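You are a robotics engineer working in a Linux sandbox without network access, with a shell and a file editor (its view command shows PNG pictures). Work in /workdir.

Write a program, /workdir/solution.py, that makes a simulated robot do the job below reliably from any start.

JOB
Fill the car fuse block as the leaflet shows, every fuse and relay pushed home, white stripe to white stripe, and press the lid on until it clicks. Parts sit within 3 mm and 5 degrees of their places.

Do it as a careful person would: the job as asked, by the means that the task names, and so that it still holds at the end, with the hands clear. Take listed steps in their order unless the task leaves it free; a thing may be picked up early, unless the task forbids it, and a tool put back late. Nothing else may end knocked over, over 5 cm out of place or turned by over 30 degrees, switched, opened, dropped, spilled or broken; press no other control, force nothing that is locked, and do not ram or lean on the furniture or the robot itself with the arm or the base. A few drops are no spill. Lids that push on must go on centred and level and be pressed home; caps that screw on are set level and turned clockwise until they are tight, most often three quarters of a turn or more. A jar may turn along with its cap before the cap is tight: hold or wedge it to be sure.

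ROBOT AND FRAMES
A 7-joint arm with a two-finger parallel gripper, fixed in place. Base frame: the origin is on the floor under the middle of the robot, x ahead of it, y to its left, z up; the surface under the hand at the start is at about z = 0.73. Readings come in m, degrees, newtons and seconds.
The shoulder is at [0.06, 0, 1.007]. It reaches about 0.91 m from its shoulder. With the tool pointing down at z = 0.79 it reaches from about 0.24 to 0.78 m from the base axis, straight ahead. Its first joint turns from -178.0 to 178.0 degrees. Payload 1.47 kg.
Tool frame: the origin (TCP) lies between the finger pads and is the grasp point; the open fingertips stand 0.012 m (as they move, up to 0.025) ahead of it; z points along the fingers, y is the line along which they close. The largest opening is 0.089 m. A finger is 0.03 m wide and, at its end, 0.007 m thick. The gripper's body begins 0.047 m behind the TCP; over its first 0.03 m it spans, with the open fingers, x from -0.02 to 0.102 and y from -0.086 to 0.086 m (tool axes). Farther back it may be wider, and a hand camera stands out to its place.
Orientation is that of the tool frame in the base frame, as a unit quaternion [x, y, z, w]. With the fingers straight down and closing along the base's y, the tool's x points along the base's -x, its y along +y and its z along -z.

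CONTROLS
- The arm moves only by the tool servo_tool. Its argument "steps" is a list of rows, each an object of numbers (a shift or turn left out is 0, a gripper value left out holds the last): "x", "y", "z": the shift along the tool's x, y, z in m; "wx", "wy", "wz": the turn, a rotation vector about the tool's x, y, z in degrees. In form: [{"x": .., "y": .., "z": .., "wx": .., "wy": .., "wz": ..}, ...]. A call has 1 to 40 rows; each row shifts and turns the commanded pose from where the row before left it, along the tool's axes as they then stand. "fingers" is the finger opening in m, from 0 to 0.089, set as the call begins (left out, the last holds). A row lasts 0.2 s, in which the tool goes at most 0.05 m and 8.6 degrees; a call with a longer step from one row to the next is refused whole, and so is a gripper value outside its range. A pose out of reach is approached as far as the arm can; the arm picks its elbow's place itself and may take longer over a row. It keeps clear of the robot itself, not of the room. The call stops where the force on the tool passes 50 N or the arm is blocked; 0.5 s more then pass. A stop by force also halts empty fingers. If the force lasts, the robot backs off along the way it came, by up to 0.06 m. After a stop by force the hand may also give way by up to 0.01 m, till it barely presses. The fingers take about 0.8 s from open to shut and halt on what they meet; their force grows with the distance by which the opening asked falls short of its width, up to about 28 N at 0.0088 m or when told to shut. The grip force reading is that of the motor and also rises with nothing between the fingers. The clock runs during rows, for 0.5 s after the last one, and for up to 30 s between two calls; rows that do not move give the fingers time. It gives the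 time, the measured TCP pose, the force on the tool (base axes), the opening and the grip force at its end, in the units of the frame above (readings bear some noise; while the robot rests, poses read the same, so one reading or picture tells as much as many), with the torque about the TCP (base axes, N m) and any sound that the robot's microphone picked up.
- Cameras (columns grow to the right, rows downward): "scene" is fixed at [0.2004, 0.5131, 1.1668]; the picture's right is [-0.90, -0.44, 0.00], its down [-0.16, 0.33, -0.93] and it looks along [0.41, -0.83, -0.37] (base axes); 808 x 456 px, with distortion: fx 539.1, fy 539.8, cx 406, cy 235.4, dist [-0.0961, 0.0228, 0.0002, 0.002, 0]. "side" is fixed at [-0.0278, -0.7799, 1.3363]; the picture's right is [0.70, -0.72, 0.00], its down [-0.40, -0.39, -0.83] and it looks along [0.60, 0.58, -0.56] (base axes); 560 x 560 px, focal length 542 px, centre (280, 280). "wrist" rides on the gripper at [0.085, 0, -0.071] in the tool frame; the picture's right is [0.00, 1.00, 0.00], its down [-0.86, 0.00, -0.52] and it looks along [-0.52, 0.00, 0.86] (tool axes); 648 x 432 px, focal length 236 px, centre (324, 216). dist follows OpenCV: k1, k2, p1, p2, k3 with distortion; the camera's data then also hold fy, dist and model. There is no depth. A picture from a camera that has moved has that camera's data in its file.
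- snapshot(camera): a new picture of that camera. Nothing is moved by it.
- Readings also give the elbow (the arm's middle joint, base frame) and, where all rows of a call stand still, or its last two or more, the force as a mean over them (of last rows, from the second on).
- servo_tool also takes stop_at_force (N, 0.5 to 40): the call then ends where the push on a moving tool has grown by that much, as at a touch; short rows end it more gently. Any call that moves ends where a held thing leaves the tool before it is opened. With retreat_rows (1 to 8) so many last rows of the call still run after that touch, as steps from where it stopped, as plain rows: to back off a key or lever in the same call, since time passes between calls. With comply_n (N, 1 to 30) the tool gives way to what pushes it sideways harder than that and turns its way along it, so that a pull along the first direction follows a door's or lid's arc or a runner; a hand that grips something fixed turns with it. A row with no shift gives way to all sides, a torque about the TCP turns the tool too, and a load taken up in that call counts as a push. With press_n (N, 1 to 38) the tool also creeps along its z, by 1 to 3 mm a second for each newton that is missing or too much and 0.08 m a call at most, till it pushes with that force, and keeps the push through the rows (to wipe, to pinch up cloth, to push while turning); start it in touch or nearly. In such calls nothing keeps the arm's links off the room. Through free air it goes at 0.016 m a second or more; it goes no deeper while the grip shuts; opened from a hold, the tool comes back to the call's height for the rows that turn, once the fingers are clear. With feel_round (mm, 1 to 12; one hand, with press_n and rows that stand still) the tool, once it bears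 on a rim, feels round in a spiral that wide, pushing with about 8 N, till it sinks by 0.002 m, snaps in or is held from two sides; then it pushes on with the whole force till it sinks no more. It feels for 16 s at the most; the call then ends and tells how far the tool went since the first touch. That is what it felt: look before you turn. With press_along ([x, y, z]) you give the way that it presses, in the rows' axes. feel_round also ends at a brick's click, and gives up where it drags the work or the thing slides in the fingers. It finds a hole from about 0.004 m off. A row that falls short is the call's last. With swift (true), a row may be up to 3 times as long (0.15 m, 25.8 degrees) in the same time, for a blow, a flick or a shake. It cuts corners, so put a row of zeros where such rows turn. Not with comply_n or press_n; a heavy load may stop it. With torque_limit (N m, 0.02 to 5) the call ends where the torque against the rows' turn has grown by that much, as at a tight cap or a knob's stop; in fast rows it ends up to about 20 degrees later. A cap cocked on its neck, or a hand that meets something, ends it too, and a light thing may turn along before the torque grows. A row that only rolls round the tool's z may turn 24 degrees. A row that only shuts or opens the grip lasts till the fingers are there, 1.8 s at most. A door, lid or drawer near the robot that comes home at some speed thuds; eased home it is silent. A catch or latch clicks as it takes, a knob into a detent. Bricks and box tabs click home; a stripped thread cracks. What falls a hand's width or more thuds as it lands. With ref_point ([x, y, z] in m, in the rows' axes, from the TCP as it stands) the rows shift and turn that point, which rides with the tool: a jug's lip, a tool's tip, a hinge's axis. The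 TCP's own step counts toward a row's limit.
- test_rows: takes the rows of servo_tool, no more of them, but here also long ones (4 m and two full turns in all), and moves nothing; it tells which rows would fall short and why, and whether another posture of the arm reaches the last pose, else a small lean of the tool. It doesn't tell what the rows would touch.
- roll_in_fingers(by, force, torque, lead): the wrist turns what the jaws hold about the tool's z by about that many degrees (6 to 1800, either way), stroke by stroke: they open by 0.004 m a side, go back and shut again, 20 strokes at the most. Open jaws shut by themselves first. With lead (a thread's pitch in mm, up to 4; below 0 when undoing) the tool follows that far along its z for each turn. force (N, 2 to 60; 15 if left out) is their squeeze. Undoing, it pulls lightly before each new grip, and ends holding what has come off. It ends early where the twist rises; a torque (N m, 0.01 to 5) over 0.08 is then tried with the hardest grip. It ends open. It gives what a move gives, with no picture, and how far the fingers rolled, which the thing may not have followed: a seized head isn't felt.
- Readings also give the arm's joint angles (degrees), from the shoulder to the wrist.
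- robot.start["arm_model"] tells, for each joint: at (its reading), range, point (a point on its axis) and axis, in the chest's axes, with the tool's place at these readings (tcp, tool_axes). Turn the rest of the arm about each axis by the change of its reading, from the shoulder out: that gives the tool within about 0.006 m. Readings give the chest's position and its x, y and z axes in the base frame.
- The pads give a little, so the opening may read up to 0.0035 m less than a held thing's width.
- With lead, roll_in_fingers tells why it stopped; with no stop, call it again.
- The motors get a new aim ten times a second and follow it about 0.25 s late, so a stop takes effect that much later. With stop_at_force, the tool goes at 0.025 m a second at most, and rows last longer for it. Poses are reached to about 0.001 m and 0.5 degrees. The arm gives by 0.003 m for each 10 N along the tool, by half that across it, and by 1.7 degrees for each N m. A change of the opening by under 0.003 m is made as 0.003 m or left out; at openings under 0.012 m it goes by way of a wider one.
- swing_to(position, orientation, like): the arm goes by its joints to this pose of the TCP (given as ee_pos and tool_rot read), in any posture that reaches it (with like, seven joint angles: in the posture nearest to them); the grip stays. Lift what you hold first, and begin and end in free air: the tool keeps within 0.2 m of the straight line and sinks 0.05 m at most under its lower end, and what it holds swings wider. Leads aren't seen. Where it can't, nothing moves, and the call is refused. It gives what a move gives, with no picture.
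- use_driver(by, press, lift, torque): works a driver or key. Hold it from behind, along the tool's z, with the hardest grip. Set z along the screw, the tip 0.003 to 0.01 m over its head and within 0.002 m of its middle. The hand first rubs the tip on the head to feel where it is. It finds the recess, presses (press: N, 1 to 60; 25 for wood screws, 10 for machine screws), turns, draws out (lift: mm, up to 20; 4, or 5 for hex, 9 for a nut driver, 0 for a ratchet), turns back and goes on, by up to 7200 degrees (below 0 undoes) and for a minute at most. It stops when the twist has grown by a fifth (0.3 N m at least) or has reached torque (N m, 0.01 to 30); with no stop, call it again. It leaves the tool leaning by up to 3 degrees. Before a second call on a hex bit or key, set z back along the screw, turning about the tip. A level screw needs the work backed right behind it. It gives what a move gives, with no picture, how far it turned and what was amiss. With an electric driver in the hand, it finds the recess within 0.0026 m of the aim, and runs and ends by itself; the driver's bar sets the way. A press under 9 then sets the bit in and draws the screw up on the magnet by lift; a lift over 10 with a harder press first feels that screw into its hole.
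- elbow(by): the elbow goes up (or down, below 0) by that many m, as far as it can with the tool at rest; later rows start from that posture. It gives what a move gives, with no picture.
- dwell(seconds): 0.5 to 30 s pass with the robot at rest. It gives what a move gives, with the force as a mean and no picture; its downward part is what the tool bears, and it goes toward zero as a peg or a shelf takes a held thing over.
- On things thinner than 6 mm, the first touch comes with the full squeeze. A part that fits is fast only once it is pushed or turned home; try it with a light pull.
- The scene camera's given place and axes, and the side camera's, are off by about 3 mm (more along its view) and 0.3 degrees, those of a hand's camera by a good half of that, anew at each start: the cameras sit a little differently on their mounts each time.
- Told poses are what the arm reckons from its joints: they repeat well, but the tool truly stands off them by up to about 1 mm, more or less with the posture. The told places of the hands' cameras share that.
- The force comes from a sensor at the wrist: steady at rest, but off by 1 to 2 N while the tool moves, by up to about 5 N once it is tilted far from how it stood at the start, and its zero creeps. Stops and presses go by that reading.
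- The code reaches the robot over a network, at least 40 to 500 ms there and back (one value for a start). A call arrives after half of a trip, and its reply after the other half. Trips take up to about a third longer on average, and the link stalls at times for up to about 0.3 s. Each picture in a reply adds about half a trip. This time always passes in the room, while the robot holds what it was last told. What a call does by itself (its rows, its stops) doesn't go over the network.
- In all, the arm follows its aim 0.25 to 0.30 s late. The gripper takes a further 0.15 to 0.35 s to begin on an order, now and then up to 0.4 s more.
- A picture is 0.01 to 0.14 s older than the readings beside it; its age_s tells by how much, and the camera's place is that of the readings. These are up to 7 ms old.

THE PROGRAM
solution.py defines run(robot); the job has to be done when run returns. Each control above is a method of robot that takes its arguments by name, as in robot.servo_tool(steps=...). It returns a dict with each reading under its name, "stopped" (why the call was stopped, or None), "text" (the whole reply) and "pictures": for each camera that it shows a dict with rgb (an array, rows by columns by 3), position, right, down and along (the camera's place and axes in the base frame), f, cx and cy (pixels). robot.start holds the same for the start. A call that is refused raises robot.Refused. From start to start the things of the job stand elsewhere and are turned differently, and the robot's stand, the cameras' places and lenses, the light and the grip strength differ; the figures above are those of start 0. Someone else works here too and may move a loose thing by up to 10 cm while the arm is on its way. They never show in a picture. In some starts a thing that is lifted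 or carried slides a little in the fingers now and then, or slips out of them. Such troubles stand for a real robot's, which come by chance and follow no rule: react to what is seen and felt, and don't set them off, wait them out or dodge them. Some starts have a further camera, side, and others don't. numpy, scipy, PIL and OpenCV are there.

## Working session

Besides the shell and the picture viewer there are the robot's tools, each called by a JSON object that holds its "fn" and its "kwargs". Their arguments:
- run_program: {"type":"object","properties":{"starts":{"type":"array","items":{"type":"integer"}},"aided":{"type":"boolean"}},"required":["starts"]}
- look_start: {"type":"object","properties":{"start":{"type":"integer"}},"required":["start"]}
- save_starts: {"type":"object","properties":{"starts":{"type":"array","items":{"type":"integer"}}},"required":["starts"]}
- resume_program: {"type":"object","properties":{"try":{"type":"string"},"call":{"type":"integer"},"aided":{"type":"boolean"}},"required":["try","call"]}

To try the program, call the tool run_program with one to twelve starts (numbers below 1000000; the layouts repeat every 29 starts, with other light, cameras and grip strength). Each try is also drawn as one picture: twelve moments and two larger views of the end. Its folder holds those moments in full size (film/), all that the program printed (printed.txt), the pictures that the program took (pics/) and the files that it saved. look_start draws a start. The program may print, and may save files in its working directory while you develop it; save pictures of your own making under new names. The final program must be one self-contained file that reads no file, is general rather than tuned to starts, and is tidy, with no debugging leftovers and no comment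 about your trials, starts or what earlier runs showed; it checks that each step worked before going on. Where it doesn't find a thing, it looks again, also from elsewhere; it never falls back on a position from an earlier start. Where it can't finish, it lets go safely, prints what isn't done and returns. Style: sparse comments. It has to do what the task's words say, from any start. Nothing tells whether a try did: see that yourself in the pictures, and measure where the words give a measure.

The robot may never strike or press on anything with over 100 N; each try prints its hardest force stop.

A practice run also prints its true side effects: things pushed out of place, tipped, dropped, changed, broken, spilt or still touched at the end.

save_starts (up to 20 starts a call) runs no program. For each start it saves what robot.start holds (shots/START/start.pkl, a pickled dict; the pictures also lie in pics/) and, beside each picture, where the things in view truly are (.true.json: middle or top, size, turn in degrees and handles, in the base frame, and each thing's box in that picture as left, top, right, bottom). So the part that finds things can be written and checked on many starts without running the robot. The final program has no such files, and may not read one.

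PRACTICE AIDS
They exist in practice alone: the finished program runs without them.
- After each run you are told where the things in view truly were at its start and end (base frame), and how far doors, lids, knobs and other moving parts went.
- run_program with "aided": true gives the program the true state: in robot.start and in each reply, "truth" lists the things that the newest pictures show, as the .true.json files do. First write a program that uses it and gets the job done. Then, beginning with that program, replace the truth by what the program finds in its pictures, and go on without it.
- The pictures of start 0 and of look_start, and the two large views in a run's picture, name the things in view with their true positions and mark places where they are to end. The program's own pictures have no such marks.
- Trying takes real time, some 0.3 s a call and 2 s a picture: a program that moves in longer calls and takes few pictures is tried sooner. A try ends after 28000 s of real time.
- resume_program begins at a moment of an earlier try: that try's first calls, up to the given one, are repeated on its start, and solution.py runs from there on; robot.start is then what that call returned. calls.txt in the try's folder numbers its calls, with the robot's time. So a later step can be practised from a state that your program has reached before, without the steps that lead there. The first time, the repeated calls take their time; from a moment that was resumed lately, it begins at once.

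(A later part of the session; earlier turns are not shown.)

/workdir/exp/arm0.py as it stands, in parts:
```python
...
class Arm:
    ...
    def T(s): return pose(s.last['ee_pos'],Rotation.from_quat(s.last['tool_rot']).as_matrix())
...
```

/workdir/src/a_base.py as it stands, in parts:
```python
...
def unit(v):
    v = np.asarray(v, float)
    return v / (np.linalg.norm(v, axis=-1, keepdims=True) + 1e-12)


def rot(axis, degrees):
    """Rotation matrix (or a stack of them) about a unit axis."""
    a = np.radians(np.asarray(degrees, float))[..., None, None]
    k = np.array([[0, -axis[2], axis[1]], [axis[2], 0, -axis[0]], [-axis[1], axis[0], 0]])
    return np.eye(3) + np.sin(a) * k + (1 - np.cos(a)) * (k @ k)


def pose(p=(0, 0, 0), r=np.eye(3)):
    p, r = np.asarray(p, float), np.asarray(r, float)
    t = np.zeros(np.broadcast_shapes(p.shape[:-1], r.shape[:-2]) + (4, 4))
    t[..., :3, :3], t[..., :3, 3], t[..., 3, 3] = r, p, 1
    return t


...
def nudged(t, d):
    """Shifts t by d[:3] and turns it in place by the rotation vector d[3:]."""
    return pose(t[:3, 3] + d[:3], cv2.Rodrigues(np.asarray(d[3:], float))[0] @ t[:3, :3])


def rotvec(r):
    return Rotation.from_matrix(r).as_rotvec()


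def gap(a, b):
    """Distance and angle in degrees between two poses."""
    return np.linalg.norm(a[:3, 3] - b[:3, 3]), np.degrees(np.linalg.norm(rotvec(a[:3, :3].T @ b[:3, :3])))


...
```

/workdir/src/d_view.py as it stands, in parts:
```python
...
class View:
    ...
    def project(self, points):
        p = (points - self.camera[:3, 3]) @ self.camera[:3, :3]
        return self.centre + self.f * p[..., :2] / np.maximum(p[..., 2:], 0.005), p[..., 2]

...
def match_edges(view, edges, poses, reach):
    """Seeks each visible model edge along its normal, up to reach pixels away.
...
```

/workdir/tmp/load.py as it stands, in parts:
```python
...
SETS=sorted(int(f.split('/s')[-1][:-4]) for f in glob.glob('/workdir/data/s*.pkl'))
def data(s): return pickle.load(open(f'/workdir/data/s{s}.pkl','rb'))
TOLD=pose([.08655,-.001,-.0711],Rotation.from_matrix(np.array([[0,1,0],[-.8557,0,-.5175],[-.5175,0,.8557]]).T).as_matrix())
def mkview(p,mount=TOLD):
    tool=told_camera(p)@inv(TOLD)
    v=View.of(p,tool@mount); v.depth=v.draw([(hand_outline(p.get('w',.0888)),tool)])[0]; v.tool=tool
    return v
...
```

```bash
cd /workdir && cat src/a_base.py src/b_kin.py src/c_shapes.py src/d_view.py
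```

```text
"""Fills the car fuse block as the leaflet shows and presses its lid on."""
import itertools

import cv2
import numpy as np
from scipy import ndimage
from scipy.optimize import least_squares
from scipy.spatial.transform import Rotation

MM = 0.001
X, Y, Z = np.eye(3)


# ---------------------------------------------------------------- poses

def unit(v):
    v = np.asarray(v, float)
    return v / (np.linalg.norm(v, axis=-1, keepdims=True) + 1e-12)


def rot(axis, degrees):
    """Rotation matrix (or a stack of them) about a unit axis."""
    a = np.radians(np.asarray(degrees, float))[..., None, None]
    k = np.array([[0, -axis[2], axis[1]], [axis[2], 0, -axis[0]], [-axis[1], axis[0], 0]])
    return np.eye(3) + np.sin(a) * k + (1 - np.cos(a)) * (k @ k)


def pose(p=(0, 0, 0), r=np.eye(3)):
    p, r = np.asarray(p, float), np.asarray(r, float)
    t = np.zeros(np.broadcast_shapes(p.shape[:-1], r.shape[:-2]) + (4, 4))
    t[..., :3, :3], t[..., :3, 3], t[..., 3, 3] = r, p, 1
    return t


def inv(t):
    r = np.swapaxes(t[..., :3, :3], -1, -2)
    return pose(-(r @ t[..., :3, 3:])[..., 0], r)


def apply(t, points):
    return np.asarray(points, float) @ t[:3, :3].T + t[:3, 3]


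def apply_all(ts, points):
    return points @ np.swapaxes(ts[..., :3, :3], -1, -2) + ts[..., None, :3, 3]


def shifted(t, d):
    return pose(t[..., :3, 3] + d, t[..., :3, :3])


def nudged(t, d):
    """Shifts t by d[:3] and turns it in place by the rotation vector d[3:]."""
    return pose(t[:3, 3] + d[:3], cv2.Rodrigues(np.asarray(d[3:], float))[0] @ t[:3, :3])


def rotvec(r):
    return Rotation.from_matrix(r).as_rotvec()


def gap(a, b):
    """Distance and angle in degrees between two poses."""
    return np.linalg.norm(a[:3, 3] - b[:3, 3]), np.degrees(np.linalg.norm(rotvec(a[:3, :3].T @ b[:3, :3])))


def turn_between(axis, a, b):
    """Degrees about axis that take a to b."""
    a = a - (a @ axis)[..., None] * axis
    b = b - (b @ axis)[..., None] * axis
    return np.degrees(np.arctan2(np.cross(a, b) @ axis, (a * b).sum(-1)))


def wrap(degrees):
    return (degrees + 180) % 360 - 180


DOWN = np.diag([-1.0, 1.0, -1.0])


# ---------------------------------------------------------------- kinematics

class Kinematics:
    """Forward and closed-form inverse kinematics from the robot's own arm model."""

    def __init__(self, start):
        model = start["arm_model"]
        chest = pose(start["chest position"], np.array(start["chest axes"]).T)
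        self.low, self.high = np.array(model["range"]).T
        self.axes = unit(np.array(model["axis"]) @ chest[:3, :3].T)
        self.points = apply(chest, model["point"])
        self.tool = chest @ pose(model["tcp"], np.array(model["tool_axes"]).T)
        back = self.links(-np.array(model["at"]))
        self.axes = np.array([t[:3, :3] @ a for t, a in zip(back, self.axes)])
        self.points = np.array([apply(t, p) for t, p in zip(back, self.points)])
        self.tool = back[-1] @ self.tool
        self.shoulder = self.points[1]

    def joint(self, i, q):
        r = rot(self.axes[i], q)
        return pose(self.points[i] - r @ self.points[i], r)

    def links(self, q):
        return list(itertools.accumulate((self.joint(i, q[..., i]) for i in range(7)), np.matmul))

    def forward(self, q):
        return self.links(q)[-1] @ self.tool

    def two_turns(self, i, a, b, sign):
        """Angles of the crossed joints i and i + 1 that take the direction a to b."""
        u, v = self.axes[i], self.axes[i + 1]
        along_u, along_v = b @ u, a @ v
        rest = 1 - along_u ** 2 - along_v ** 2
        across = sign * np.sqrt(np.where(rest < -1e-4, np.nan, np.abs(rest)))
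        mid = along_u[..., None] * u + along_v[..., None] * v + across[..., None] * np.cross(u, v)
        return turn_between(u, mid, b), turn_between(v, a, mid)

    def inverse(self, tools, last=np.arange(-170.0, 171, 5)):
        """Postures (tools, choices, 7) for angles of the last joint; NaN where there is none."""
        q7 = np.broadcast_to(last, (len(tools), np.shape(last)[-1]))[..., None, None]
        hand = (tools @ inv(self.tool))[:, None, None, None] @ self.joint(6, -q7)
        elbow, wrist, axis = self.points[3], self.points[5], self.axes[3]
        seen = apply_all(inv(hand), self.shoulder[None])[..., 0, :] - wrist
        upper, fore = self.shoulder - elbow, wrist - elbow
        cos = (upper @ upper + fore @ fore - (seen ** 2).sum(-1)) / (2 * np.linalg.norm(upper) * np.linalg.norm(fore))
        q4 = (turn_between(axis, fore, upper) % 360) - np.degrees(np.arccos(np.where(np.abs(cos) > 1, np.nan, cos)))
        bent = rot(axis, -q4) @ upper - fore
        q5, q6 = self.two_turns(4, unit(seen), unit(bent), np.array([[1], [-1]]))
        r = hand[..., :3, :3] @ rot(self.axes[5], -q6) @ rot(self.axes[4], -q5) @ rot(axis, -q4)
        aim = r @ self.axes[2]
        q1, q2 = self.two_turns(0, np.broadcast_to(self.axes[2], aim.shape), aim, np.array([1, -1]))
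        left = rot(self.axes[1], -q2) @ rot(self.axes[0], -q1) @ r
        q3 = turn_between(self.axes[2], self.axes[1], left @ self.axes[1])
        return np.stack(np.broadcast_arrays(q1, q2, q3, q4, q5, q6, q7), -1).reshape(len(tools), -1, 7)


# ---------------------------------------------------------------- shapes (sizes in mm)

WOOD, BASE, BLOCK, OTHER, BODY, METAL, WHITE = range(7)
OUTLINE, PLAIN, LIGHT, DARK = range(4)


def box(*spans):
    """Low and high corner in m; a single number is a half width."""
    return np.array([(-s, s) if np.isscalar(s) else sorted(s) for s in spans]).T * MM


def corners(b):
    return np.array(list(itertools.product(*b.T)))


def edge_points(a, b, step, out, faces, kind):
    """Rows of point, tangent, outward direction, the two faces' normals and the kind of edge."""
    n = max(1, round(np.linalg.norm(b - a) / (step * MM)))
    return [np.r_[a + (b - a) * (i + 0.5) / n, unit(b - a), out, faces[0], faces[1], kind] for i in range(n)]


def box_edges(b, step, kind=PLAIN):
    rows = []
    for i, s, t in itertools.product(range(3), (0, 1), (0, 1)):
        j, k = (i + 1) % 3, (i + 2) % 3
        ends = b.copy()
        ends[:, j], ends[:, k] = b[s, j], b[t, k]
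        faces = np.eye(3)[j] * (2 * s - 1), np.eye(3)[k] * (2 * t - 1)
        rows += edge_points(*ends, step, faces[0] + faces[1], faces, kind)
    return rows


def mark_edges(x, y, half_x, half_y, z, step, kind):
    """Edges of a rectangle on a face that looks along z."""
    rows = []
    for out, along, far, half in ((X, Y, half_x, half_y), (Y, X, half_y, half_x)):
        for side in (out, -out):
            mid = (np.array([x, y, z]) + side * far) * MM
            rows += edge_points(mid - along * half * MM, mid + along * half * MM, step, side, (Z, Z), kind)
    return rows


def blade_edges(b):
    thin = np.argmin(b[1] - b[0])
    return [row for row in box_edges(b, 5) if row[3 + thin] == 0 and row[2] < -MM]


class Shape:
    def __init__(self, pieces, edges, solids=None):
        self.pieces = pieces
        self.edges = np.array(edges)
        self.solids = np.array([b for b, _ in pieces] if solids is None else solids)
        self.body = self.solids[0]
        self.middle = self.body.mean(0)
        self.corners = np.vstack([corners(b) for b in self.solids])


FUSE_BLADES = [box((x - 4, x + 4), 0.4, (-12.4, 0)) for x in (-8.2, 8.2)]
FUSE = Shape([(box(14.6, 3.7, (0, 18.1)), BODY), (box(14.6, 4.3, (18.1, 21.6)), BODY)]
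             + [(b, METAL) for b in FUSE_BLADES],
             box_edges(box(14.5, 3.8, (0.1, 21.5)), 5.5, OUTLINE) + sum(map(blade_edges, FUSE_BLADES), []),
             [box(14.6, 4.45, (0, 21.6)), box(12.2, 0.5, (-12.7, 0))])

RELAY_PINS = [(0, 8.4, 3.15, 0.4), (8.4, 0, 0.4, 3.15), (-8.4, 0, 0.4, 3.15), (0, -8, 0.4, 3.15)]
RELAY_BLADES = [box((x - a, x + a), (y - b, y + b), (-11.5, 0)) for x, y, a, b in RELAY_PINS]
RELAY = Shape([(box(14, 14, (0, 25)), BODY), (box(11, (8.5, 12.5), (24, 25.05)), WHITE)]
              + [(b, METAL) for b in RELAY_BLADES],
              box_edges(box(13.8, 13.8, (0.2, 24.8)), 6.5, OUTLINE) + sum(map(blade_edges, RELAY_BLADES), [])
              + mark_edges(0, 10.5, 11, 2, 25, 5, LIGHT),
              [box(14, 14, (0, 25)), box(11, 11, (-12, 0))])

COLUMNS = (-63, -21, 21, 63)
RELAY_ROW, FUSE_ROWS, BLOCK_TOP = 37, (-4, -37), 40
FUSE_BLOCK = Shape(
    [(box(85, 59, (0, BLOCK_TOP)), BLOCK), (box(90, 64, (0, 33)), BLOCK), (box(100, 68, (0, 7)), BLOCK),
     (box((-102, -85), 45, (0, 30)), BLOCK)],
    mark_edges(0, 0, 85, 59, BLOCK_TOP, 8, PLAIN)
    + sum((mark_edges(x, 54.5, 10.5, 2, BLOCK_TOP, 5, LIGHT) for x in COLUMNS), [])
    + sum((mark_edges(x + dx, y, 5.5, 1.9, BLOCK_TOP, 5, LIGHT)
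           for x in COLUMNS for y in FUSE_ROWS for dx in (-8.2, 8.2)), [])
    + sum((mark_edges(x + dx, RELAY_ROW + dy, a + 1.5, b + 1.5, BLOCK_TOP, 5, LIGHT)
           for x in COLUMNS for dx, dy, a, b in RELAY_PINS), []))

RAILS, SLOTS, HOLE, BOARD_TOP = (-84, -28, 28, 84), (-4, 56), -62, 24
BOARD_PIECES = ([(box(85, 107, (0, 9)), BASE)]
                + [(box((-24, 76), (y - 8.5, y + 8.5), (9, BOARD_TOP)), WOOD) for y in RAILS]
                + [(box(x, 102, (9, BOARD_TOP)), WOOD) for x in ((-80, -73.5), (-50.5, -44))]
                + [(box((-80, -44), y, (9, BOARD_TOP)), WOOD)
                   for y in ((-102, -95.5), (-72.5, -39.5), (-16.5, 16.5), (39.5, 72.5), (95.5, 102))])
BOARD = Shape(
    BOARD_PIECES,
    box_edges(box(85, 107, (0, 9)), 12, DARK) + mark_edges(HOLE, 0, 18, 102, BOARD_TOP, 10, LIGHT)
    + sum((mark_edges(26, y, 50, 8.5, BOARD_TOP, 9, LIGHT) + mark_edges(HOLE, y, 11.5, 11.5, BOARD_TOP, 8, DARK)
           for y in RAILS), [])
    + sum((mark_edges(x, y, 13, 1.1, BOARD_TOP, 9, DARK) for x in SLOTS for y in RAILS), []))


# ---------------------------------------------------------------- pictures

TABLE_COLOUR = np.float32([184, 154, 113])


def fingertip(width):
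    """How far the fingertips stand ahead of the TCP at an opening."""
    return np.sqrt(0.055 ** 2 - (width / 2 - 0.009) ** 2) - 0.03


def finger_boxes(width, steps):
    """Boxes of both fingers from steps of half width, thickness, and span back from the tip."""
    half, tip = width / 2 / MM, fingertip(width) / MM
    return [box(x, (s * half, s * (half + thick)), (tip - a, tip - b)) for x, thick, a, b in steps for s in (1, -1)]


def hand_outline(width):
    boxes = finger_boxes(width, [(16.3, 8, 2, 44), (9, 15, 10, 44), (15, 22, 43, 80), (9, 34, 49, 80), (9, 50, 60, 90)])
    return Shape([(b, OTHER) for b in boxes + [box((-20, 34), 55, (-43, -70))]], [])


class View:
    """A picture, balanced on the table's colour, with its camera."""

    def __init__(self, rgb, camera, f, centre, depth=None):
        self.rgb, self.camera, self.f, self.centre = rgb, camera, f, np.asarray(centre, float)
        self.depth = np.full(rgb.shape[:2], 9, np.float32) if depth is None else depth
        self.label = np.full(rgb.shape[:2], WOOD, np.uint8)

    @classmethod
    def of(cls, picture, camera=None):
        rgb = picture["rgb"]
        centre = picture["cx"] - 0.5, picture["cy"] - 0.5
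        if "dist" in picture:
            k = np.array([[picture["f"], 0, centre[0]], [0, picture["f"], centre[1]], [0, 0, 1]])
            rgb = cv2.undistort(rgb, k, np.asarray(picture["dist"], float))
        rgb = cv2.GaussianBlur(rgb.astype(np.float32), (0, 0), 0.6)
        r, g, b = (some := rgb[::3, ::3].reshape(-1, 3) + 1).T
        wood = (r > 90) & (r / b > 1.35) & (r / b < 2.1) & (r / g > 1.08) & (r / g < 1.33)
        if wood.sum() > 500:
            rgb *= TABLE_COLOUR / np.median(some[wood], 0)
        return cls(rgb, told_camera(picture) if camera is None else camera, picture["f"], centre)

    def project(self, points):
        p = (points - self.camera[:3, 3]) @ self.camera[:3, :3]
        return self.centre + self.f * p[..., :2] / np.maximum(p[..., 2:], 0.005), p[..., 2]

    def sees(self, points, slack=0.002):
        uv, z = self.project(points)
        h, w = self.depth.shape
        u, v = np.rint(uv[..., 0]).astype(int), np.rint(uv[..., 1]).astype(int)
        inside = (u > 1) & (u < w - 2) & (v > 1) & (v < h - 2) & (z > 0.02)
        return inside & (z < self.depth[v.clip(0, h - 1), u.clip(0, w - 1)] + slack)

    def window(self, points):
        uv, z = self.project(points)
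        size = self.depth.shape[::-1]
        low, high = np.clip(uv.min(0), 0, size).astype(int), np.clip(uv.max(0) + 2, 0, size).astype(int)
        return (low, high) if z.max() > 0.01 and (high - low).min() > 0 else None

    def around(self, point, radius):
        """The piece of the picture that shows a ball, or None."""
        window = self.window(point + corners(np.array([[-1.0] * 3, [1.0] * 3])) * radius)
        if window is None or (window[1] - window[0]).min() < 12:
            return None
        low, high = window
        cut = np.s_[low[1]:high[1], low[0]:high[0]]
        return View(self.rgb[cut].copy(), self.camera, self.f, self.centre - low, self.depth[cut].copy())

    def draw(self, things):
        """Depth and material of each pixel once these (shape, pose) pairs are added."""
        depth, label = self.depth.copy(), self.label.copy()
        for shape, t in things:
            if self.window(apply(t, shape.corners)) is None:
                continue
            local = (inv(t) @ self.camera).astype(np.float32)
            for b, material in shape.pieces:
                window = self.window(apply(t, corners(b)))
                if window is None:
                    continue
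                low, high = window
                u, v = (((np.arange(low[i], high[i]) - self.centre[i]) / self.f).astype(np.float32) for i in (0, 1))
                near, far = np.float32(0), np.float32(9)
                for row, ends in zip(local, b.T.astype(np.float32)):
                    slope = 1 / (row[0] * u + (row[1] * v + row[2])[:, None] + np.float32(1e-12))
                    a, c = (ends[0] - row[3]) * slope, (ends[1] - row[3]) * slope
                    near, far = np.maximum(near, np.minimum(a, c)), np.minimum(far, np.maximum(a, c))
                cut = np.s_[low[1]:high[1], low[0]:high[0]]
                hit = (near < far) & (near < depth[cut])
                depth[cut][hit], label[cut][hit] = near[hit], material
        return depth, label

    def behind(self, things):
        """The same picture, knowing what these things hide."""
        view = View(self.rgb, self.camera, self.f, self.centre)
        view.depth, view.label = self.draw(things)
        return view


def told_camera(picture):
    axes = np.array([picture["right"], picture["down"], picture["along"]]).T
    return pose(picture["position"], Rotation.from_matrix(axes).as_matrix())


def sample(image, uv):
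    flat = uv.reshape(-1, uv.shape[-2], 2).astype(np.float32)
    rows = [cv2.remap(image, flat[i:i + 30000], None, cv2.INTER_LINEAR, borderMode=cv2.BORDER_REPLICATE)
            for i in range(0, len(flat), 30000)]
    return np.concatenate(rows).reshape(uv.shape[:-1] + image.shape[2:])


def match_edges(view, edges, poses, reach):
    """Seeks each visible model edge along its normal, up to reach pixels away.

    Gives for each: the pose's index, the point, its pixels per metre of shift, the offset found, and its strength.
    """
    turn = np.swapaxes(poses[:, :3, :3], 1, 2)
    points = apply_all(poses, edges[:, :3])
    rays = edges[:, :3] - apply_all(inv(poses), view.camera[None, :3, 3])
    front = [(rays * edges[:, i:i + 3]).sum(-1) < 0 for i in (9, 12)]
    flat = (edges[:, 9:12] == edges[:, 12:15]).all(1)
    crease = front[0] & front[1] & ~flat
    h, e = np.nonzero((front[0] | front[1]) & ~(crease & (edges[:, 15] != OUTLINE)) & view.sees(points))
    if not len(h):
        return h, np.zeros((0, 3)), np.zeros((0, 3)), np.zeros(0), np.zeros(0)
    points, kind = points[h, e], np.where(crease[h, e], PLAIN, edges[e, 15])[:, None]
    plane = np.cross(rays[h, e], edges[e, 3:6])
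    plane *= np.where((plane * edges[e, 6:9]).sum(1) < 0, -1, 1)[:, None]
    plane = np.einsum("ni,nij->nj", plane, turn[h])
    normal = plane @ view.camera[:3, :2]
    length = np.linalg.norm(normal, axis=1, keepdims=True) + 1e-12
    uv, z = view.project(points)
    steps = np.arange(-np.ceil(reach) - 2, np.ceil(reach) + 3)
    line = uv[:, None] + steps[:, None] * (normal / length)[:, None]
    colour = np.sqrt(sample(view.rgb, line) + 8)
    change = colour[:, 2:] - colour[:, :-2]
    size = np.sqrt((change ** 2).sum(-1))
    rise = change.sum(-1) * 0.58
    size = np.where(kind == LIGHT, -rise, np.where(kind == DARK, rise, size))
    before, here, after = size[:, :-2], size[:, 1:-1], size[:, 2:]
    strength = np.where((here >= before) & (here >= after) & (here > 0), here ** 2 / (here ** 2 + 1), 0)
    if hasattr(view, "share"):
        share = sample(view.share, line)
        inner, outer = share[:, :-4], share[:, 4:]
        strength *= np.where(kind == OUTLINE, 0.15 + 0.85 * inner * (1 - 0.8 * outer),
                             np.where(crease[h, e, None], 0.1 + 0.5 * inner * outer, 0.6))
    best = (strength * np.exp(-0.7 * (steps[2:-2] / reach) ** 2)).argmax(1)
    pick = np.arange(len(best)), best
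    bend = np.minimum(before[pick] - 2 * here[pick] + after[pick], -1e-6)
    offset = steps[2:-2][best] + np.clip((before[pick] - after[pick]) / (2 * bend), -0.5, 0.5)
    return h, points, plane / length * (view.f / z)[:, None], offset, strength[pick]


FREE = np.eye(6)
LEVEL = FREE[[0, 1, 2, 5]]
FLAT = FREE[[0, 1, 5]]


def fit(views, edges, poses, reaches, freedom=FREE):
    """Draws a stack of poses onto the pictures' edges; gives them with the share of edges that agree."""
    poses = poses.copy()
    pivot = edges[:, :3].mean(0)
    size = np.linalg.norm(edges[:, :3] - pivot, axis=1).mean()
    for reach in reaches:
        middle = apply_all(poses, pivot[None])[:, 0]
        h, points, slope, offset, strength = map(np.concatenate, zip(*(match_edges(v, edges, poses, reach) for v in views)))
        rows = np.c_[slope, np.cross(points - middle[h], slope) / size] @ freedom.T * MM
        owner = (h == np.arange(len(poses))[:, None]).astype(float)
        left, n = offset, len(freedom)
        for scale in (reach, reach / 2, reach / 4):
            weighted = rows * (strength / (1 + (left / scale) ** 2))[:, None]
            normal = (owner @ (weighted[:, :, None] * rows[:, None]).reshape(-1, n * n)).reshape(-1, n, n)
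            step = np.linalg.solve(normal + 0.3 * np.eye(n), (owner @ (weighted * offset[:, None]))[..., None])[..., 0]
            left = offset - (rows * step[h]).sum(1)
        step = step @ freedom * MM
        poses[:, :3, :3] = Rotation.from_rotvec(step[:, 3:] / size).as_matrix() @ poses[:, :3, :3]
        poses[:, :3, 3] = middle + step[:, :3] - poses[:, :3, :3] @ pivot
    return poses, owner @ (strength * np.exp(-left ** 2 / 2)) / (owner.sum(1) + 5)
```

```bash
cd /workdir && cat exp/arm0.py exp/e3.py exp/e4.py tmp/load.py tmp/t1.py tmp/ut.py tmp/tr.py
```

```text
import pickle
np.set_printoptions(precision=2,suppress=True,linewidth=200)
class Arm:
    def __init__(s,r):
        s.r=r; s.last=r.start; s.kin=Kinematics(r.start); s.out={}; s.cmd=s.T
    @property
    def T(s): return pose(s.last['ee_pos'],Rotation.from_quat(s.last['tool_rot']).as_matrix())
    @property
    def q(s): return np.array(s.last['joint angles'])
    def rep(s,tag,T=None):
        l=s.last
        extra=[x for x in l['text'].split('\n') if x.split(':')[0] not in('time_s','ee_pos','tool_rot','wrist_force','moment','grip_width','grip_force','joint angles','elbow','chest position','chest axes','mean force',"joints allow a turn about the tool's z of")]
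        e='' if T is None else f"err {(s.T[:3,3]-T[:3,3])*1000} {np.degrees(rotvec(s.T[:3,:3]@T[:3,:3].T))}"
        print(tag,l['time_s'],l['ee_pos'],e,'F',l['wrist_force'],'w',l['grip_width'],l['grip_force'],l['stopped'] or '',extra or '')
    def rows(s,T,step=.04,T0=None):
        T0=s.cmd if T0 is None else T0; d,a=gap(T0,T); n=int(max(1,np.ceil(d/step),np.ceil(a/8)))
        rv=rotvec(T0[:3,:3].T@T[:3,:3])/n; R=T0[:3,:3]; rows=[]
        for i in range(n):
            rows.append(dict(zip(('x','y','z','wx','wy','wz'),map(float,[*(R.T@(T[:3,3]-T0[:3,3])/n),*np.degrees(rv)])))); R=R@Rotation.from_rotvec(rv).as_matrix()
        return rows
    def go(s,T,step=.04,still=0,tag=None,**k):
        s.last=s.r.servo_tool(steps=s.rows(T,step)+[dict(x=0)]*still,**k); s.cmd=s.T if s.last['stopped'] else T
        if tag: s.rep(tag,T)
    def grip(s,w,n=1,tag=None):
        s.last=s.r.servo_tool(steps=[dict(x=0)]*n,fingers=w)
        if tag: s.rep(tag)
    def swing(s,T,tag=None):
        Q=s.kin.inverse(T[None])[0]; m=np.minimum(Q-s.kin.low,s.kin.high-Q).min(1)
        Q=Q[m>8]; 
        if not len(Q): print('no ik'); return
        el=apply_all(s.kin.links(Q)[2],s.kin.points[3:4])[:,0,2]
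        q=Q[np.argmin(np.abs(Q-s.q).sum(1)*.1-el*1000+np.abs(Q[:,2])*.3)]
        try: s.last=s.r.swing_to(position=T[:3,3].tolist(),orientation=Rotation.from_matrix(T[:3,:3]).as_quat().tolist(),like=q.tolist())
        except s.r.Refused as e: print('refused',e); return
        s.cmd=T
        if tag: s.rep(tag,T)
    def snap(s,name,cam='wrist'):
        r=s.r.snapshot(camera=cam); s.out[name]=dict(r['pictures'][cam],T=s.T,w=s.last['grip_width'],truth=r.get('truth')); return r
    def truth(s,name,near=None,cam='wrist'):
        r=s.r.snapshot(camera=cam)
        for t in r['truth']:
            if name in t['name'] and (near is None or np.linalg.norm(np.array(t['centre'])[:2]-near[:2])<.05): print('   truth',t['name'],t['centre'],t['yaw'],t['tilt'],t['foot_top_z'])
    def save(s): pickle.dump(s.out,open('out.pkl','wb'))
def tip(w): return .012+np.sqrt(.055**2-(.035465-(.0889-w)/2)**2)-.042039
CAM=pose([.085,0,-.071],np.array([[0,1,0],[-.8557,0,-.5175],[-.5175,0,.8557]]).T)
def run(robot):
    a=Arm(robot); S=a.kin.shoulder
    tr={t['name']:t for t in robot.start['truth']}
    def view(c,off,h,psi,tilt,name):
        c=np.array(c[:2]); az=np.degrees(np.arctan2(*(c-S[:2])[::-1]))
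        R=rot(Z,az+psi+180)@DOWN@rot(Y,tilt)
        d=rot(Z,az+psi)[:,0]
        for back in np.arange(0,.3,.02):
            p=np.r_[c,.73+h]+off*d-back*rot(Z,az)[:,0]
            T=pose(p-R@CAM[:3,3],R)
            Q=a.kin.inverse(T[None])[0]; Q=Q[(np.minimum(Q-a.kin.low,a.kin.high-Q).min(1)>8)&(Q[:,3]>45)&(np.abs(Q[:,2])<40)]
            if len(Q): break
        a.swing(T); r=a.snap(name); a.out[name]['cmd']=T; a.out[name]['q']=a.q
        tr.update({t['name']:t for t in r['truth']})
    b=np.array(tr['car fuse block']['centre'])
    u=unit((b-S)[:2])
    view(S[:2]+.53*(rot(Z,-15)[:2,:2]@u),0,.42,0,31,'high0')
    view(S[:2]+.53*(rot(Z,15)[:2,:2]@u),0,.42,0,31,'high1')
    parts=np.array([t['centre'] for t in robot.start['truth'] if 'maxi' in t['name'] or 'cube' in t['name']])
    c=tr['fuse and relay board']['centre'] if 'fuse and relay board' in tr else (parts.min(0)+parts.max(0))/2
    for i,psi in enumerate(range(-150,151,60)): view(c,.13,.19,psi,10,f'ring{i}')
    for i,psi in enumerate((80,-80)): view(b,.04,.19,psi,12,f'block{i}')
    for i,psi in enumerate((-30,30)): view(tr['fuse block lid']['centre'],-.08,.25,psi,40,f'lid{i}')
    a.out['start']=robot.start; a.save()
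def run(robot):
    a=Arm(robot); c=robot.start['pictures']['scene']
    def show(tag,dist,angs,off=.02):
        for g,h in angs:
            z=c['down']; y=-c['right']; R=np.c_[np.cross(y,z),y,z]; R=Rotation.from_matrix(R).as_matrix()@rot(Z,g)@rot(Y,h)
            a.swing(pose(c['position']+dist*c['along']-off*R[:,2],R)); a.snap(f'{tag}{g}_{h}','scene')
    def lying(c,az,half,pins):
        d=rot(Z,az)[:,0]; x=np.cross(Z,-d)
        return pose(np.array(c)+d*(half-pins),np.c_[x,Z,-d])
    def tilted(P,corner,tilt,w):
        d=-P[:3,2]; z=np.sin(np.radians(tilt))*d-np.cos(np.radians(tilt))*Z; x=-np.cos(np.radians(tilt))*d-np.sin(np.radians(tilt))*Z
        R=np.c_[x,np.cross(z,x),z]
        return pose(apply(P,corner)-R@[.015,0,tip(w)],R)
    def pick(G,w,name):
        a.swing(shifted(G,[0,0,.05])); a.go(shifted(G,[0,0,.05]),fingers=w); a.snap(name+'hover'); a.go(G,.008,1,tag='down'); a.grip(0,tag='grip'); a.go(shifted(G,[0,0,.08]),.02); a.snap(name+'held'); a.truth(name,G[:3,3])
    P=lying([.649,.073,.744],123,.0185,.012); G=tilted(P,[0,-.006,.026],30,.028); pick(G,.04,'purple'); H=inv(P)@G
    a.swing(pose([.4,.25,1.0],DOWN))
    show('relay',.15,[(90,0),(180,0),(180,-30)])
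    a.swing(pose([.55,.2,.95],rot(Z,180)@DOWN))
    U=pose([.55,.25,.7425],rot(Z,90)); G=U@H
    a.swing(shifted(G,[0,0,.05]),'sw'); a.snap('r0'); a.snap('r1'); print(a.out['r0']['position']*1000,a.out['r1']['position']*1000); a.go(G,.008,2,tag='stand');a.snap('r2'); a.grip(.04,tag='open'); a.go(shifted(G,[0,0,.06])); a.snap('stood'); a.truth('purple',G[:3,3])
    P=lying([.571,.09,.7342],90,.01715,.0127); G=tilted(P,[0,-.003,.0196],30,.029); pick(G,.04,'orange'); H=inv(P@pose(r=rot(X,-3)))@G
    U=pose([.607,-.052,.754],rot(Z,-90))@pose([-.004,.028,0],rot(Z,180)); G=U@H
    a.swing(shifted(G,[0,0,.05]),'sw'); a.go(shifted(G,[0,0,.016]),.01,2); a.snap('slot'); a.go(shifted(G,[0,0,.005]),.002,2,tag='slot'); a.grip(.04,tag='open'); a.go(shifted(G,[0,0,.06])); a.snap('stood2'); a.truth('orange',G[:3,3])
    G=pose([.72,.079,.731+tip(.034)],rot(Z,-55+180)@DOWN); pick(G,.046,'yellow')
    a.go(shifted(G,[0,0,.001]),.02,2); a.grip(.05); a.go(shifted(G,[0,0,.12])); a.truth('yellow',G[:3,3])
    G=pose([.484,-.538,.786-.010+.0247],rot(Z,-15+180)@DOWN); pick(G,.03,'lid')
    a.go(shifted(G,[0,0,.2])); a.swing(pose([.45,.15,1.0],rot(Z,180)@DOWN))
    show('lid',.26,[(180,0),(90,0)],.04)
    a.swing(pose([.45,.15,1.0],rot(Z,180)@DOWN))
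    B=pose([.628,-.282,.786-.010+.0247+.04],rot(Z,-19.3+180)@DOWN)
    a.swing(shifted(B,[0,0,.05])); a.go(shifted(B,[0,0,.004]),.02,2); a.snap('lidover')
    for i in range(8): a.go(shifted(B,[0,0,-.003*i]),.002,2,tag=f'lid{-3*i}')
    a.truth('lid'); a.truth('car'); a.grip(.03); a.go(shifted(B,[0,0,.06]),.02); a.truth('lid'); a.snap('end')
    a.save()
import glob,pickle,sys,time
sys.path.insert(0,'/workdir/tmp')
exec(''.join(open(f).read() for f in sorted(glob.glob('/workdir/src/*.py'))))
np.set_printoptions(precision=2,suppress=True,linewidth=220)
SETS=sorted(int(f.split('/s')[-1][:-4]) for f in glob.glob('/workdir/data/s*.pkl'))
def data(s): return pickle.load(open(f'/workdir/data/s{s}.pkl','rb'))
TOLD=pose([.08655,-.001,-.0711],Rotation.from_matrix(np.array([[0,1,0],[-.8557,0,-.5175],[-.5175,0,.8557]]).T).as_matrix())
def mkview(p,mount=TOLD):
    tool=told_camera(p)@inv(TOLD)
    v=View.of(p,tool@mount); v.depth=v.draw([(hand_outline(p.get('w',.0888)),tool)])[0]; v.tool=tool
    return v
def show(v,things=(),k=1,edges=True):
    im=cv2.resize(np.clip(v.rgb[...,::-1],0,255).astype(np.uint8),None,fx=k,fy=k,interpolation=cv2.INTER_CUBIC)
    for sh,t in things:
        h,p,s,o,w=match_edges(v,sh.edges,t[None],2)
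        for q,ww in zip(v.project(p)[0],w): cv2.circle(im,tuple(np.rint((q+.5)*k-.5).astype(int)),1 if k>2 else 0,(255,255,0) if ww>.25 else (255,0,255),-1)
    return im
exec(open('/workdir/tmp/load.py').read())
res={}
# told mount from commanded poses
M=[inv(o[n]['T'])@told_camera(o[n]) for s in SETS for o in [data(s)] for n in o if n!='start']
print(np.mean([m[:3,3] for m in M],0)*1000,np.degrees(np.mean([rotvec(m[:3,:3]@TOLD[:3,:3].T) for m in M],0))*100)
for s in SETS:
    o=data(s); tr={t['name']:t for n in o for t in (o[n]['truth'] or [])}
    b=tr['car fuse block']; B=pose([*b['centre'][:2],.73],rot(Z,b['yaw']))
    if 'fuse and relay board' not in tr: continue
    b=tr['fuse and relay board']; D=pose([*b['centre'][:2],.73],rot(Z,b['yaw']))
    V=[mkview(o[n]) for n in o if n[:4] in('ring','bloc')]
    mount=TOLD.copy(); P=[B.copy(),D.copy()]
    for reach in (6,4,3,2,2,1.5,1.5):
        A=[];r=[];W=[]
        for v in V:
            v.camera=v.tool@mount
            for i,sh in enumerate((FUSE_BLOCK,BOARD)):
                h,p,sl,of,st=match_edges(v,sh.edges,P[i][None],reach)
                J=np.zeros((len(h),14))
                J[:,6+4*i:10+4*i]=np.c_[sl,np.cross(p-P[i][:3,3],sl)[:,2]]
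                J[:,:3]=-sl@v.tool[:3,:3]; J[:,3:6]=-np.cross(p-v.camera[:3,3],sl)@v.tool[:3,:3]
                A.append(J);r.append(of);W.append(st)
        A,r,W=map(np.concatenate,(A,r,W)); left=r
        for sc in (reach,reach/2,reach/4):
            w=W/(1+(left/sc)**2); d=np.linalg.solve(A.T@(A*w[:,None]),A.T@(w*r)); left=r-A@d
        mount=nudged(mount,d[:6]); P=[nudged(P[i],d[6+4*i:10+4*i]@LEVEL) for i in (0,1)]
    print(s,mount[:3,3]*1000,np.degrees(rotvec(mount[:3,:3]@TOLD[:3,:3].T)),'blk',(P[0]-B)[:3,3]*1000,'brd',(P[1]-D)[:3,3]*1000,'%.2f'%gap(P[1],D)[1],'mad %.2f'%np.median(np.abs(left[W>.5])))
    res[s]=(mount,P)
pickle.dump(res,open('tmp/cal.pkl','wb'))
I=[]
for v in (V[1],V[6]):
    im=show(v,[(FUSE_BLOCK,P[0]),(BOARD,P[1])],1.3); m=cv2.resize((v.depth<1).astype(np.uint8),im.shape[1::-1])>0; im[m,2]=150; I.append(im)
cv2.imwrite('tmp/m.png',np.hstack(I))
import numpy as np,cv2,pickle
from scipy.spatial.transform import Rotation as Rot
np.set_printoptions(precision=4,suppress=True,linewidth=200)
def Rz(a): return Rot.from_euler('z',a,degrees=True).as_matrix()
def proj(c,P):
    d=P-np.array(c['position']); z=d@np.array(c['along']); x=d@np.array(c['right'])/z; y=d@np.array(c['down'])/z
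    if c.get('dist') is not None:
        k1,k2,p1,p2,k3=c['dist']; r=x*x+y*y; g=1+k1*r+k2*r*r
        x,y=x*g+2*p1*x*y+p2*(r+2*x*x),y*g+p1*(r+2*y*y)+2*p2*x*y
    return np.stack([c['cx']-.5+c['f']*x,c['cy']-.5+c.get('fy',c['f'])*y],-1)
def rect(c,o,ex,ey,x0,x1,y0,y1,k=5,grid=10):
    X,Y=np.meshgrid(np.arange(x0*k,x1*k+1)/k,np.arange(y1*k,y0*k-1,-1)/k)
    P=np.array(o)+X[...,None]*1e-3*np.array(ex)+Y[...,None]*1e-3*np.array(ey)
    uv=proj(c,P).astype(np.float32)
    im=cv2.remap(np.ascontiguousarray(c['rgb'][...,::-1]),uv[...,0],uv[...,1],cv2.INTER_CUBIC)
    if grid:
        ov=im.copy()
        for x in range(-(-x0//grid)*grid,x1+1,grid):
            cv2.line(ov,((x-x0)*k,0),((x-x0)*k,9999),(255,255,0),1)
        for y in range(-(-y0//grid)*grid,y1+1,grid):
            cv2.line(ov,(0,(y1-y)*k),(9999,(y1-y)*k),(255,255,0),1)
        im=cv2.addWeighted(im,.75,ov,.25,0)
        for x in range(-(-x0//grid)*grid,x1+1,grid): cv2.putText(im,str(x),((x-x0)*k+1,10),0,.35,(0,0,255))
        for y in range(-(-y0//grid)*grid,y1+1,grid): cv2.putText(im,str(y),(0,(y1-y)*k-2),0,.35,(0,0,255))
    return im
import json,numpy as np
def truth(s):
    T={}
    for c in ['scene','side','wrist']:
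        try: d=json.load(open(f'/workdir/shots/{s}/pics/000_{c}.true.json'))
        except: continue
        for t in d['things']: T[(t['name'],tuple(t['centre']))]=t
    return list(T.values())
```

```bash
cd /workdir && cat > tmp/v1.py <<'E'
exec(open('/workdir/tmp/load.py').read())
s=int(sys.argv[1]); o=data(s); names=sys.argv[2:]
I=[o[n]['rgb'][...,::-1] for n in names]
rows=[np.hstack(I[i:i+3]) for i in range(0,len(I),3)]
cv2.imwrite('tmp/m.png',np.vstack(rows))
tr={(t['name'],tuple(t['centre'])):t for n in o for t in (o[n]['truth'] or [])}
for t in tr.values(): print(t['name'],t['centre'],t['yaw'],t.get('tilt'),t.get('foot_top_z'))
print(o['start'].keys())
E
python3 tmp/v1.py 1 high0 ring0 ring2 ring4 block0 lid0
```

```text
car fuse block [0.538, -0.177, 0.75] 36.0 0 [0.73, 0.77]
green maxi fuse [0.548, -0.014, 0.743] 167.0 87 [0.737, 0.748]
red maxi fuse [0.614, -0.045, 0.738] 9.0 102 [0.73, 0.746]
yellow maxi fuse [0.72, 0.026, 0.738] 91.0 103 [0.73, 0.746]
orange maxi fuse [0.511, -0.022, 0.756] 99.0 12 [0.738, 0.773]
yellow maxi fuse [0.588, 0.163, 0.734] 126.0 87 [0.728, 0.739]
orange maxi fuse [0.725, -0.005, 0.74] -11.0 88 [0.729, 0.75]
blue maxi fuse [0.706, 0.167, 0.734] -100.0 87 [0.728, 0.739]
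green maxi fuse [0.64, 0.095, 0.758] 75.0 0 [0.741, 0.776]
grey cube relay [0.531, 0.161, 0.744] 25.0 90 [0.73, 0.758]
black cube relay [0.469, 0.034, 0.748] 179.0 180 [0.73, 0.766]
black cube relay [0.714, -0.083, 0.744] 132.0 90 [0.73, 0.758]
purple cube relay [0.662, 0.003, 0.753] -12.0 90 [0.739, 0.767]
fuse block lid [0.585, -0.425, 0.758] -88.0 0 [0.73, 0.786]
fuse and relay board [0.607, 0.048, 0.742] -90.0 0 [0.73, 0.754]
fuse block leaflet [0.89, -0.139, 0.863] -90.0 0 [0.73, 0.995]
dict_keys(['stopped', 'text', 'time_s', 'ee_pos', 'tool_rot', 'wrist_force', 'moment', 'grip_width', 'grip_force', 'joint angles', 'elbow', 'chest position', 'chest axes', 'truth', 'pictures', 'arm_model'])
```

View /workdir/tmp/m.png

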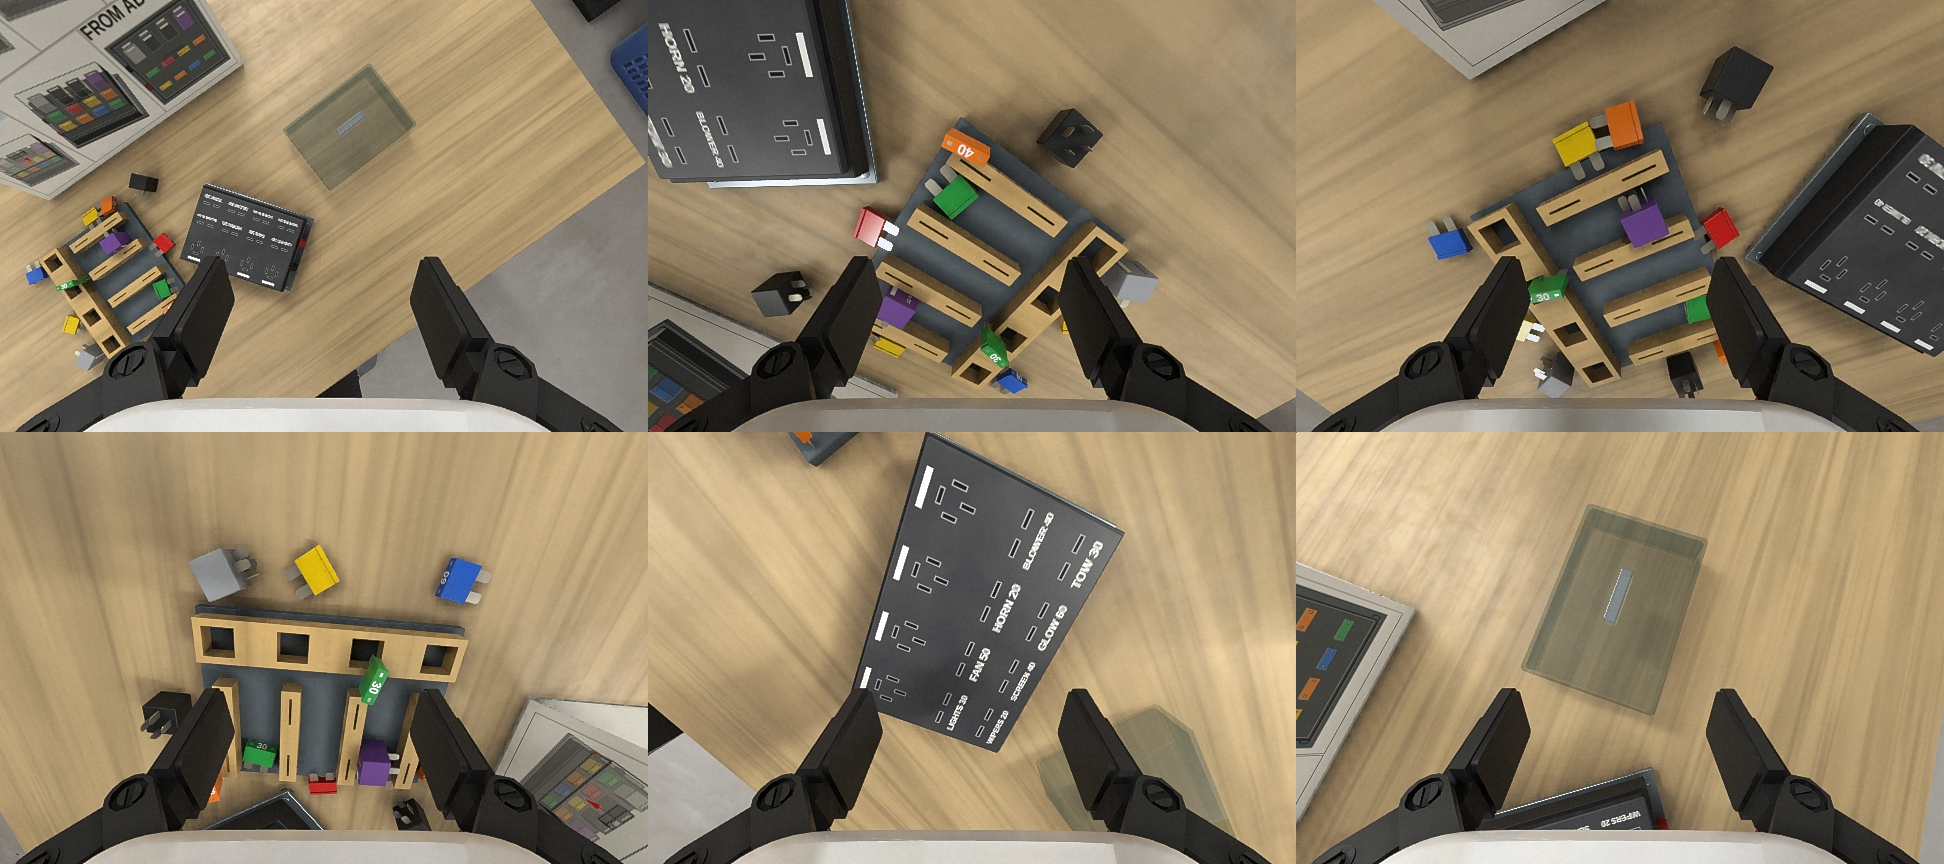

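```bash
cd /workdir && cat > tmp/t1.py <<'E'
exec(open('/workdir/tmp/load.py').read())
res={}
for s in SETS:
    o=data(s); tr={t['name']:t for n in o for t in (o[n]['truth'] or [])}
    b=tr['car fuse block']; B=pose([*b['centre'][:2],.73],rot(Z,b['yaw']))
    b=tr['fuse and relay board']; D=pose([*b['centre'][:2],.73],rot(Z,b['yaw']))
    V=[mkview(o[n]) for n in o if n!='start']
    for lens in (1,0):
      mount=TOLD.copy(); P=[B.copy(),D.copy()]; f0=o['ring0']['f']; f=f0; c=np.array([323.5,215.5])
      for reach in (6,4,3,2,2,1.5,1.5):
        A=[];r=[];W=[]
        for v in V:
            v.camera=v.tool@mount; v.f=f; v.centre=c
            for i,sh in enumerate((FUSE_BLOCK,BOARD)):
                h,p,sl,of,st=match_edges(v,sh.edges,P[i][None],reach)
                J=np.zeros((len(h),13))
                J[:,6+3*i:9+3*i]=np.c_[sl[:,:2],np.cross(p-P[i][:3,3],sl)[:,2]]
                J[:,:3]=-sl@v.tool[:3,:3]; J[:,3:6]=-np.cross(p-v.camera[:3,3],sl)@v.tool[:3,:3]
                J[:,12]=(unit(sl@v.camera[:3,:2])*(v.project(p)[0]-c)).sum(1)/f*lens
                A.append(J);r.append(of);W.append(st)
        A,r,W=map(np.concatenate,(A,r,W)); left=r
        for sc in (reach,reach/2,reach/4):
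            w=W/(1+(left/sc)**2); d=np.linalg.solve(A.T@(A*w[:,None])+1e-6*np.eye(13),A.T@(w*r)); left=r-A@d
        mount=nudged(mount,d[:6]); P=[nudged(P[i],d[6+3*i:9+3*i]@FLAT) for i in (0,1)]; f+=d[12]
      print(s,'f %.1f %.1f'%(f0,f),mount[:3,3]*1000,np.degrees(rotvec(mount[:3,:3]@TOLD[:3,:3].T)),'blk',(P[0]-B)[:2,3]*1000,'brd',(P[1]-D)[:2,3]*1000,'%.2f'%gap(P[1],D)[1],'mad %.2f'%np.median(np.abs(left[W>.5])))
    res[s]=(mount,P)
pickle.dump(res,open('tmp/cal.pkl','wb'))
E
time python3 tmp/t1.py
```

```text
0 f 235.5 235.4 [ 85.68  -0.26 -71.81] [-0.05  0.19  0.02] blk [-0.28 -0.3 ] brd [-0.15  0.46] 0.04 mad 0.34
0 f 235.5 235.5 [ 85.71  -0.24 -71.87] [-0.05  0.19  0.03] blk [-0.28 -0.3 ] brd [-0.16  0.45] 0.04 mad 0.34
1 f 235.5 235.1 [ 84.46   1.22 -70.03] [0.14 0.15 0.1 ] blk [0.69 0.97] brd [-0.27  1.56] 0.08 mad 0.28
1 f 235.5 235.5 [ 84.67   1.3  -70.26] [0.16 0.13 0.12] blk [0.68 0.97] brd [-0.28  1.55] 0.08 mad 0.29
2 f 235.5 235.6 [ 85.18  -0.56 -73.87] [-0.15 -0.02  0.03] blk [ 0.67 -0.12] brd [-0.48  0.7 ] 0.03 mad 0.33
2 f 235.5 235.5 [ 85.15  -0.59 -73.82] [-0.16 -0.02  0.02] blk [ 0.66 -0.12] brd [-0.48  0.7 ] 0.03 mad 0.33
3 f 235.5 234.8 [ 85.75   0.9  -69.97] [ 0.06 -0.   -0.03] blk [ 1.33 -0.21] brd [ 0.66 -0.14] 0.01 mad 0.31
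3 f 235.5 235.5 [ 85.98   1.02 -70.43] [ 0.08  0.   -0.01] blk [ 1.32 -0.25] brd [ 0.67 -0.16] 0.02 mad 0.33
4 f 235.5 235.0 [ 82.63   0.15 -68.43] [0.08 0.09 0.13] blk [-1.63  0.56] brd [-0.07 -0.73] 0.01 mad 0.31
4 f 235.5 235.5 [ 82.85   0.27 -68.76] [0.1  0.08 0.15] blk [-1.64  0.54] brd [-0.07 -0.75] 0.00 mad 0.30
5 f 235.5 234.9 [ 84.     0.67 -71.38] [-0.15 -0.05 -0.03] blk [-0.66  0.53] brd [-0.33  0.22] 0.03 mad 0.29
5 f 235.5 235.5 [ 84.21   0.78 -71.81] [-0.13 -0.05 -0.01] blk [-0.68  0.52] brd [-0.32  0.19] 0.04 mad 0.30
8 f 235.5 235.3 [ 85.22  -0.84 -71.52] [-0.1  -0.11  0.04] blk [-0.32  0.22] brd [ 0.15 -0.63] 0.06 mad 0.30
8 f 235.5 235.5 [ 85.33  -0.8  -71.66] [-0.09 -0.12  0.05] blk [-0.32  0.23] brd [ 0.15 -0.64] 0.06 mad 0.31
9 f 235.5 234.6 [ 85.88  -0.68 -71.58] [-0.06  0.   -0.2 ] blk [ 0.19 -0.74] brd [0.1  0.39] 0.04 mad 0.29
9 f 235.5 235.5 [ 86.29  -0.48 -72.1 ] [-0.03 -0.03 -0.16] blk [ 0.23 -0.73] brd [0.09 0.36] 0.01 mad 0.31
10 f 235.5 235.1 [ 84.47  -0.91 -70.61] [-0.11 -0.02  0.08] blk [0.42 0.27] brd [-0.45  0.26] 0.05 mad 0.39
10 f 235.5 235.5 [ 84.66  -0.84 -70.83] [-0.1  -0.04  0.09] blk [0.4  0.27] brd [-0.46  0.25] 0.06 mad 0.39
11 f 235.5 235.4 [ 85.04   1.29 -70.94] [-0.08 -0.08  0.05] blk [0.43 0.96] brd [0.34 0.03] 0.04 mad 0.38
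11 f 235.5 235.5 [ 85.1    1.31 -71.02] [-0.08 -0.08  0.05] blk [0.43 0.96] brd [0.34 0.03] 0.04 mad 0.38
12 f 235.5 235.1 [ 85.3   -0.05 -70.53] [-0.15  0.09  0.42] blk [ 0.28 -0.54] brd [ 0.13 -0.11] 0.09 mad 0.44
12 f 235.5 235.5 [ 85.49   0.03 -70.78] [-0.14  0.08  0.43] blk [ 0.26 -0.54] brd [ 0.12 -0.13] 0.10 mad 0.45
13 f 235.5 235.3 [ 83.88   0.25 -69.63] [-0.02 -0.24  0.06] blk [-0.22 -0.83] brd [ 0.69 -0.32] 0.03 mad 0.31
13 f 235.5 235.5 [ 83.97   0.29 -69.74] [-0.01 -0.25  0.07] blk [-0.22 -0.83] brd [ 0.68 -0.32] 0.03 mad 0.31
16 f 235.5 235.7 [ 85.12   1.06 -72.26] [-0.08 -0.13  0.11] blk [-0.36 -0.2 ] brd [ 1.47 -0.8 ] 0.11 mad 0.31
16 f 235.5 235.5 [ 85.06   1.03 -72.16] [-0.08 -0.13  0.1 ] blk [-0.35 -0.2 ] brd [ 1.47 -0.8 ] 0.10 mad 0.31
18 f 235.5 234.2 [ 82.67   0.81 -69.39] [-0.04 -0.    0.04] blk [ 1.11 -0.37] brd [ 0.7  -0.76] 0.10 mad 0.36
18 f 235.5 235.5 [ 83.16   1.03 -70.19] [ 0.01 -0.02  0.07] blk [ 1.15 -0.45] brd [ 0.75 -0.8 ] 0.10 mad 0.37
20 f 235.5 235.1 [ 83.25   2.42 -69.01] [ 0.07  0.09 -0.02] blk [0.11 1.31] brd [-0.26  0.65] 0.01 mad 0.36
20 f 235.5 235.5 [ 83.46   2.51 -69.25] [ 0.08  0.07 -0.  ] blk [0.09 1.31] brd [-0.27  0.64] 0.00 mad 0.36
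21 f 235.5 235.3 [ 83.56  -0.04 -69.77] [-0.19 -0.24 -0.24] blk [ 0.86 -0.1 ] brd [-0.05  0.07] 0.01 mad 0.33
21 f 235.5 235.5 [ 83.61  -0.01 -69.89] [-0.18 -0.24 -0.23] blk [ 0.86 -0.11] brd [-0.04  0.07] 0.01 mad 0.33
22 f 235.5 234.6 [ 85.28   0.1  -68.36] [-0.11 -0.    0.16] blk [0.15 1.08] brd [-0.1   0.09] 0.02 mad 0.29
22 f 235.5 235.5 [ 85.72   0.29 -68.86] [-0.09 -0.05  0.2 ] blk [0.08 1.05] brd [-0.11  0.07] 0.01 mad 0.30
23 f 235.5 234.9 [ 85.79   0.8  -72.11] [ 0.1  -0.01 -0.17] blk [ 0.69 -0.28] brd [-0.3  -0.28] 0.03 mad 0.36
23 f 235.5 235.5 [ 86.01   0.96 -72.53] [ 0.12 -0.01 -0.15] blk [ 0.71 -0.32] brd [-0.28 -0.29] 0.01 mad 0.35
real	0m4.592s
user	0m4.556s
sys	0m0.159s
```

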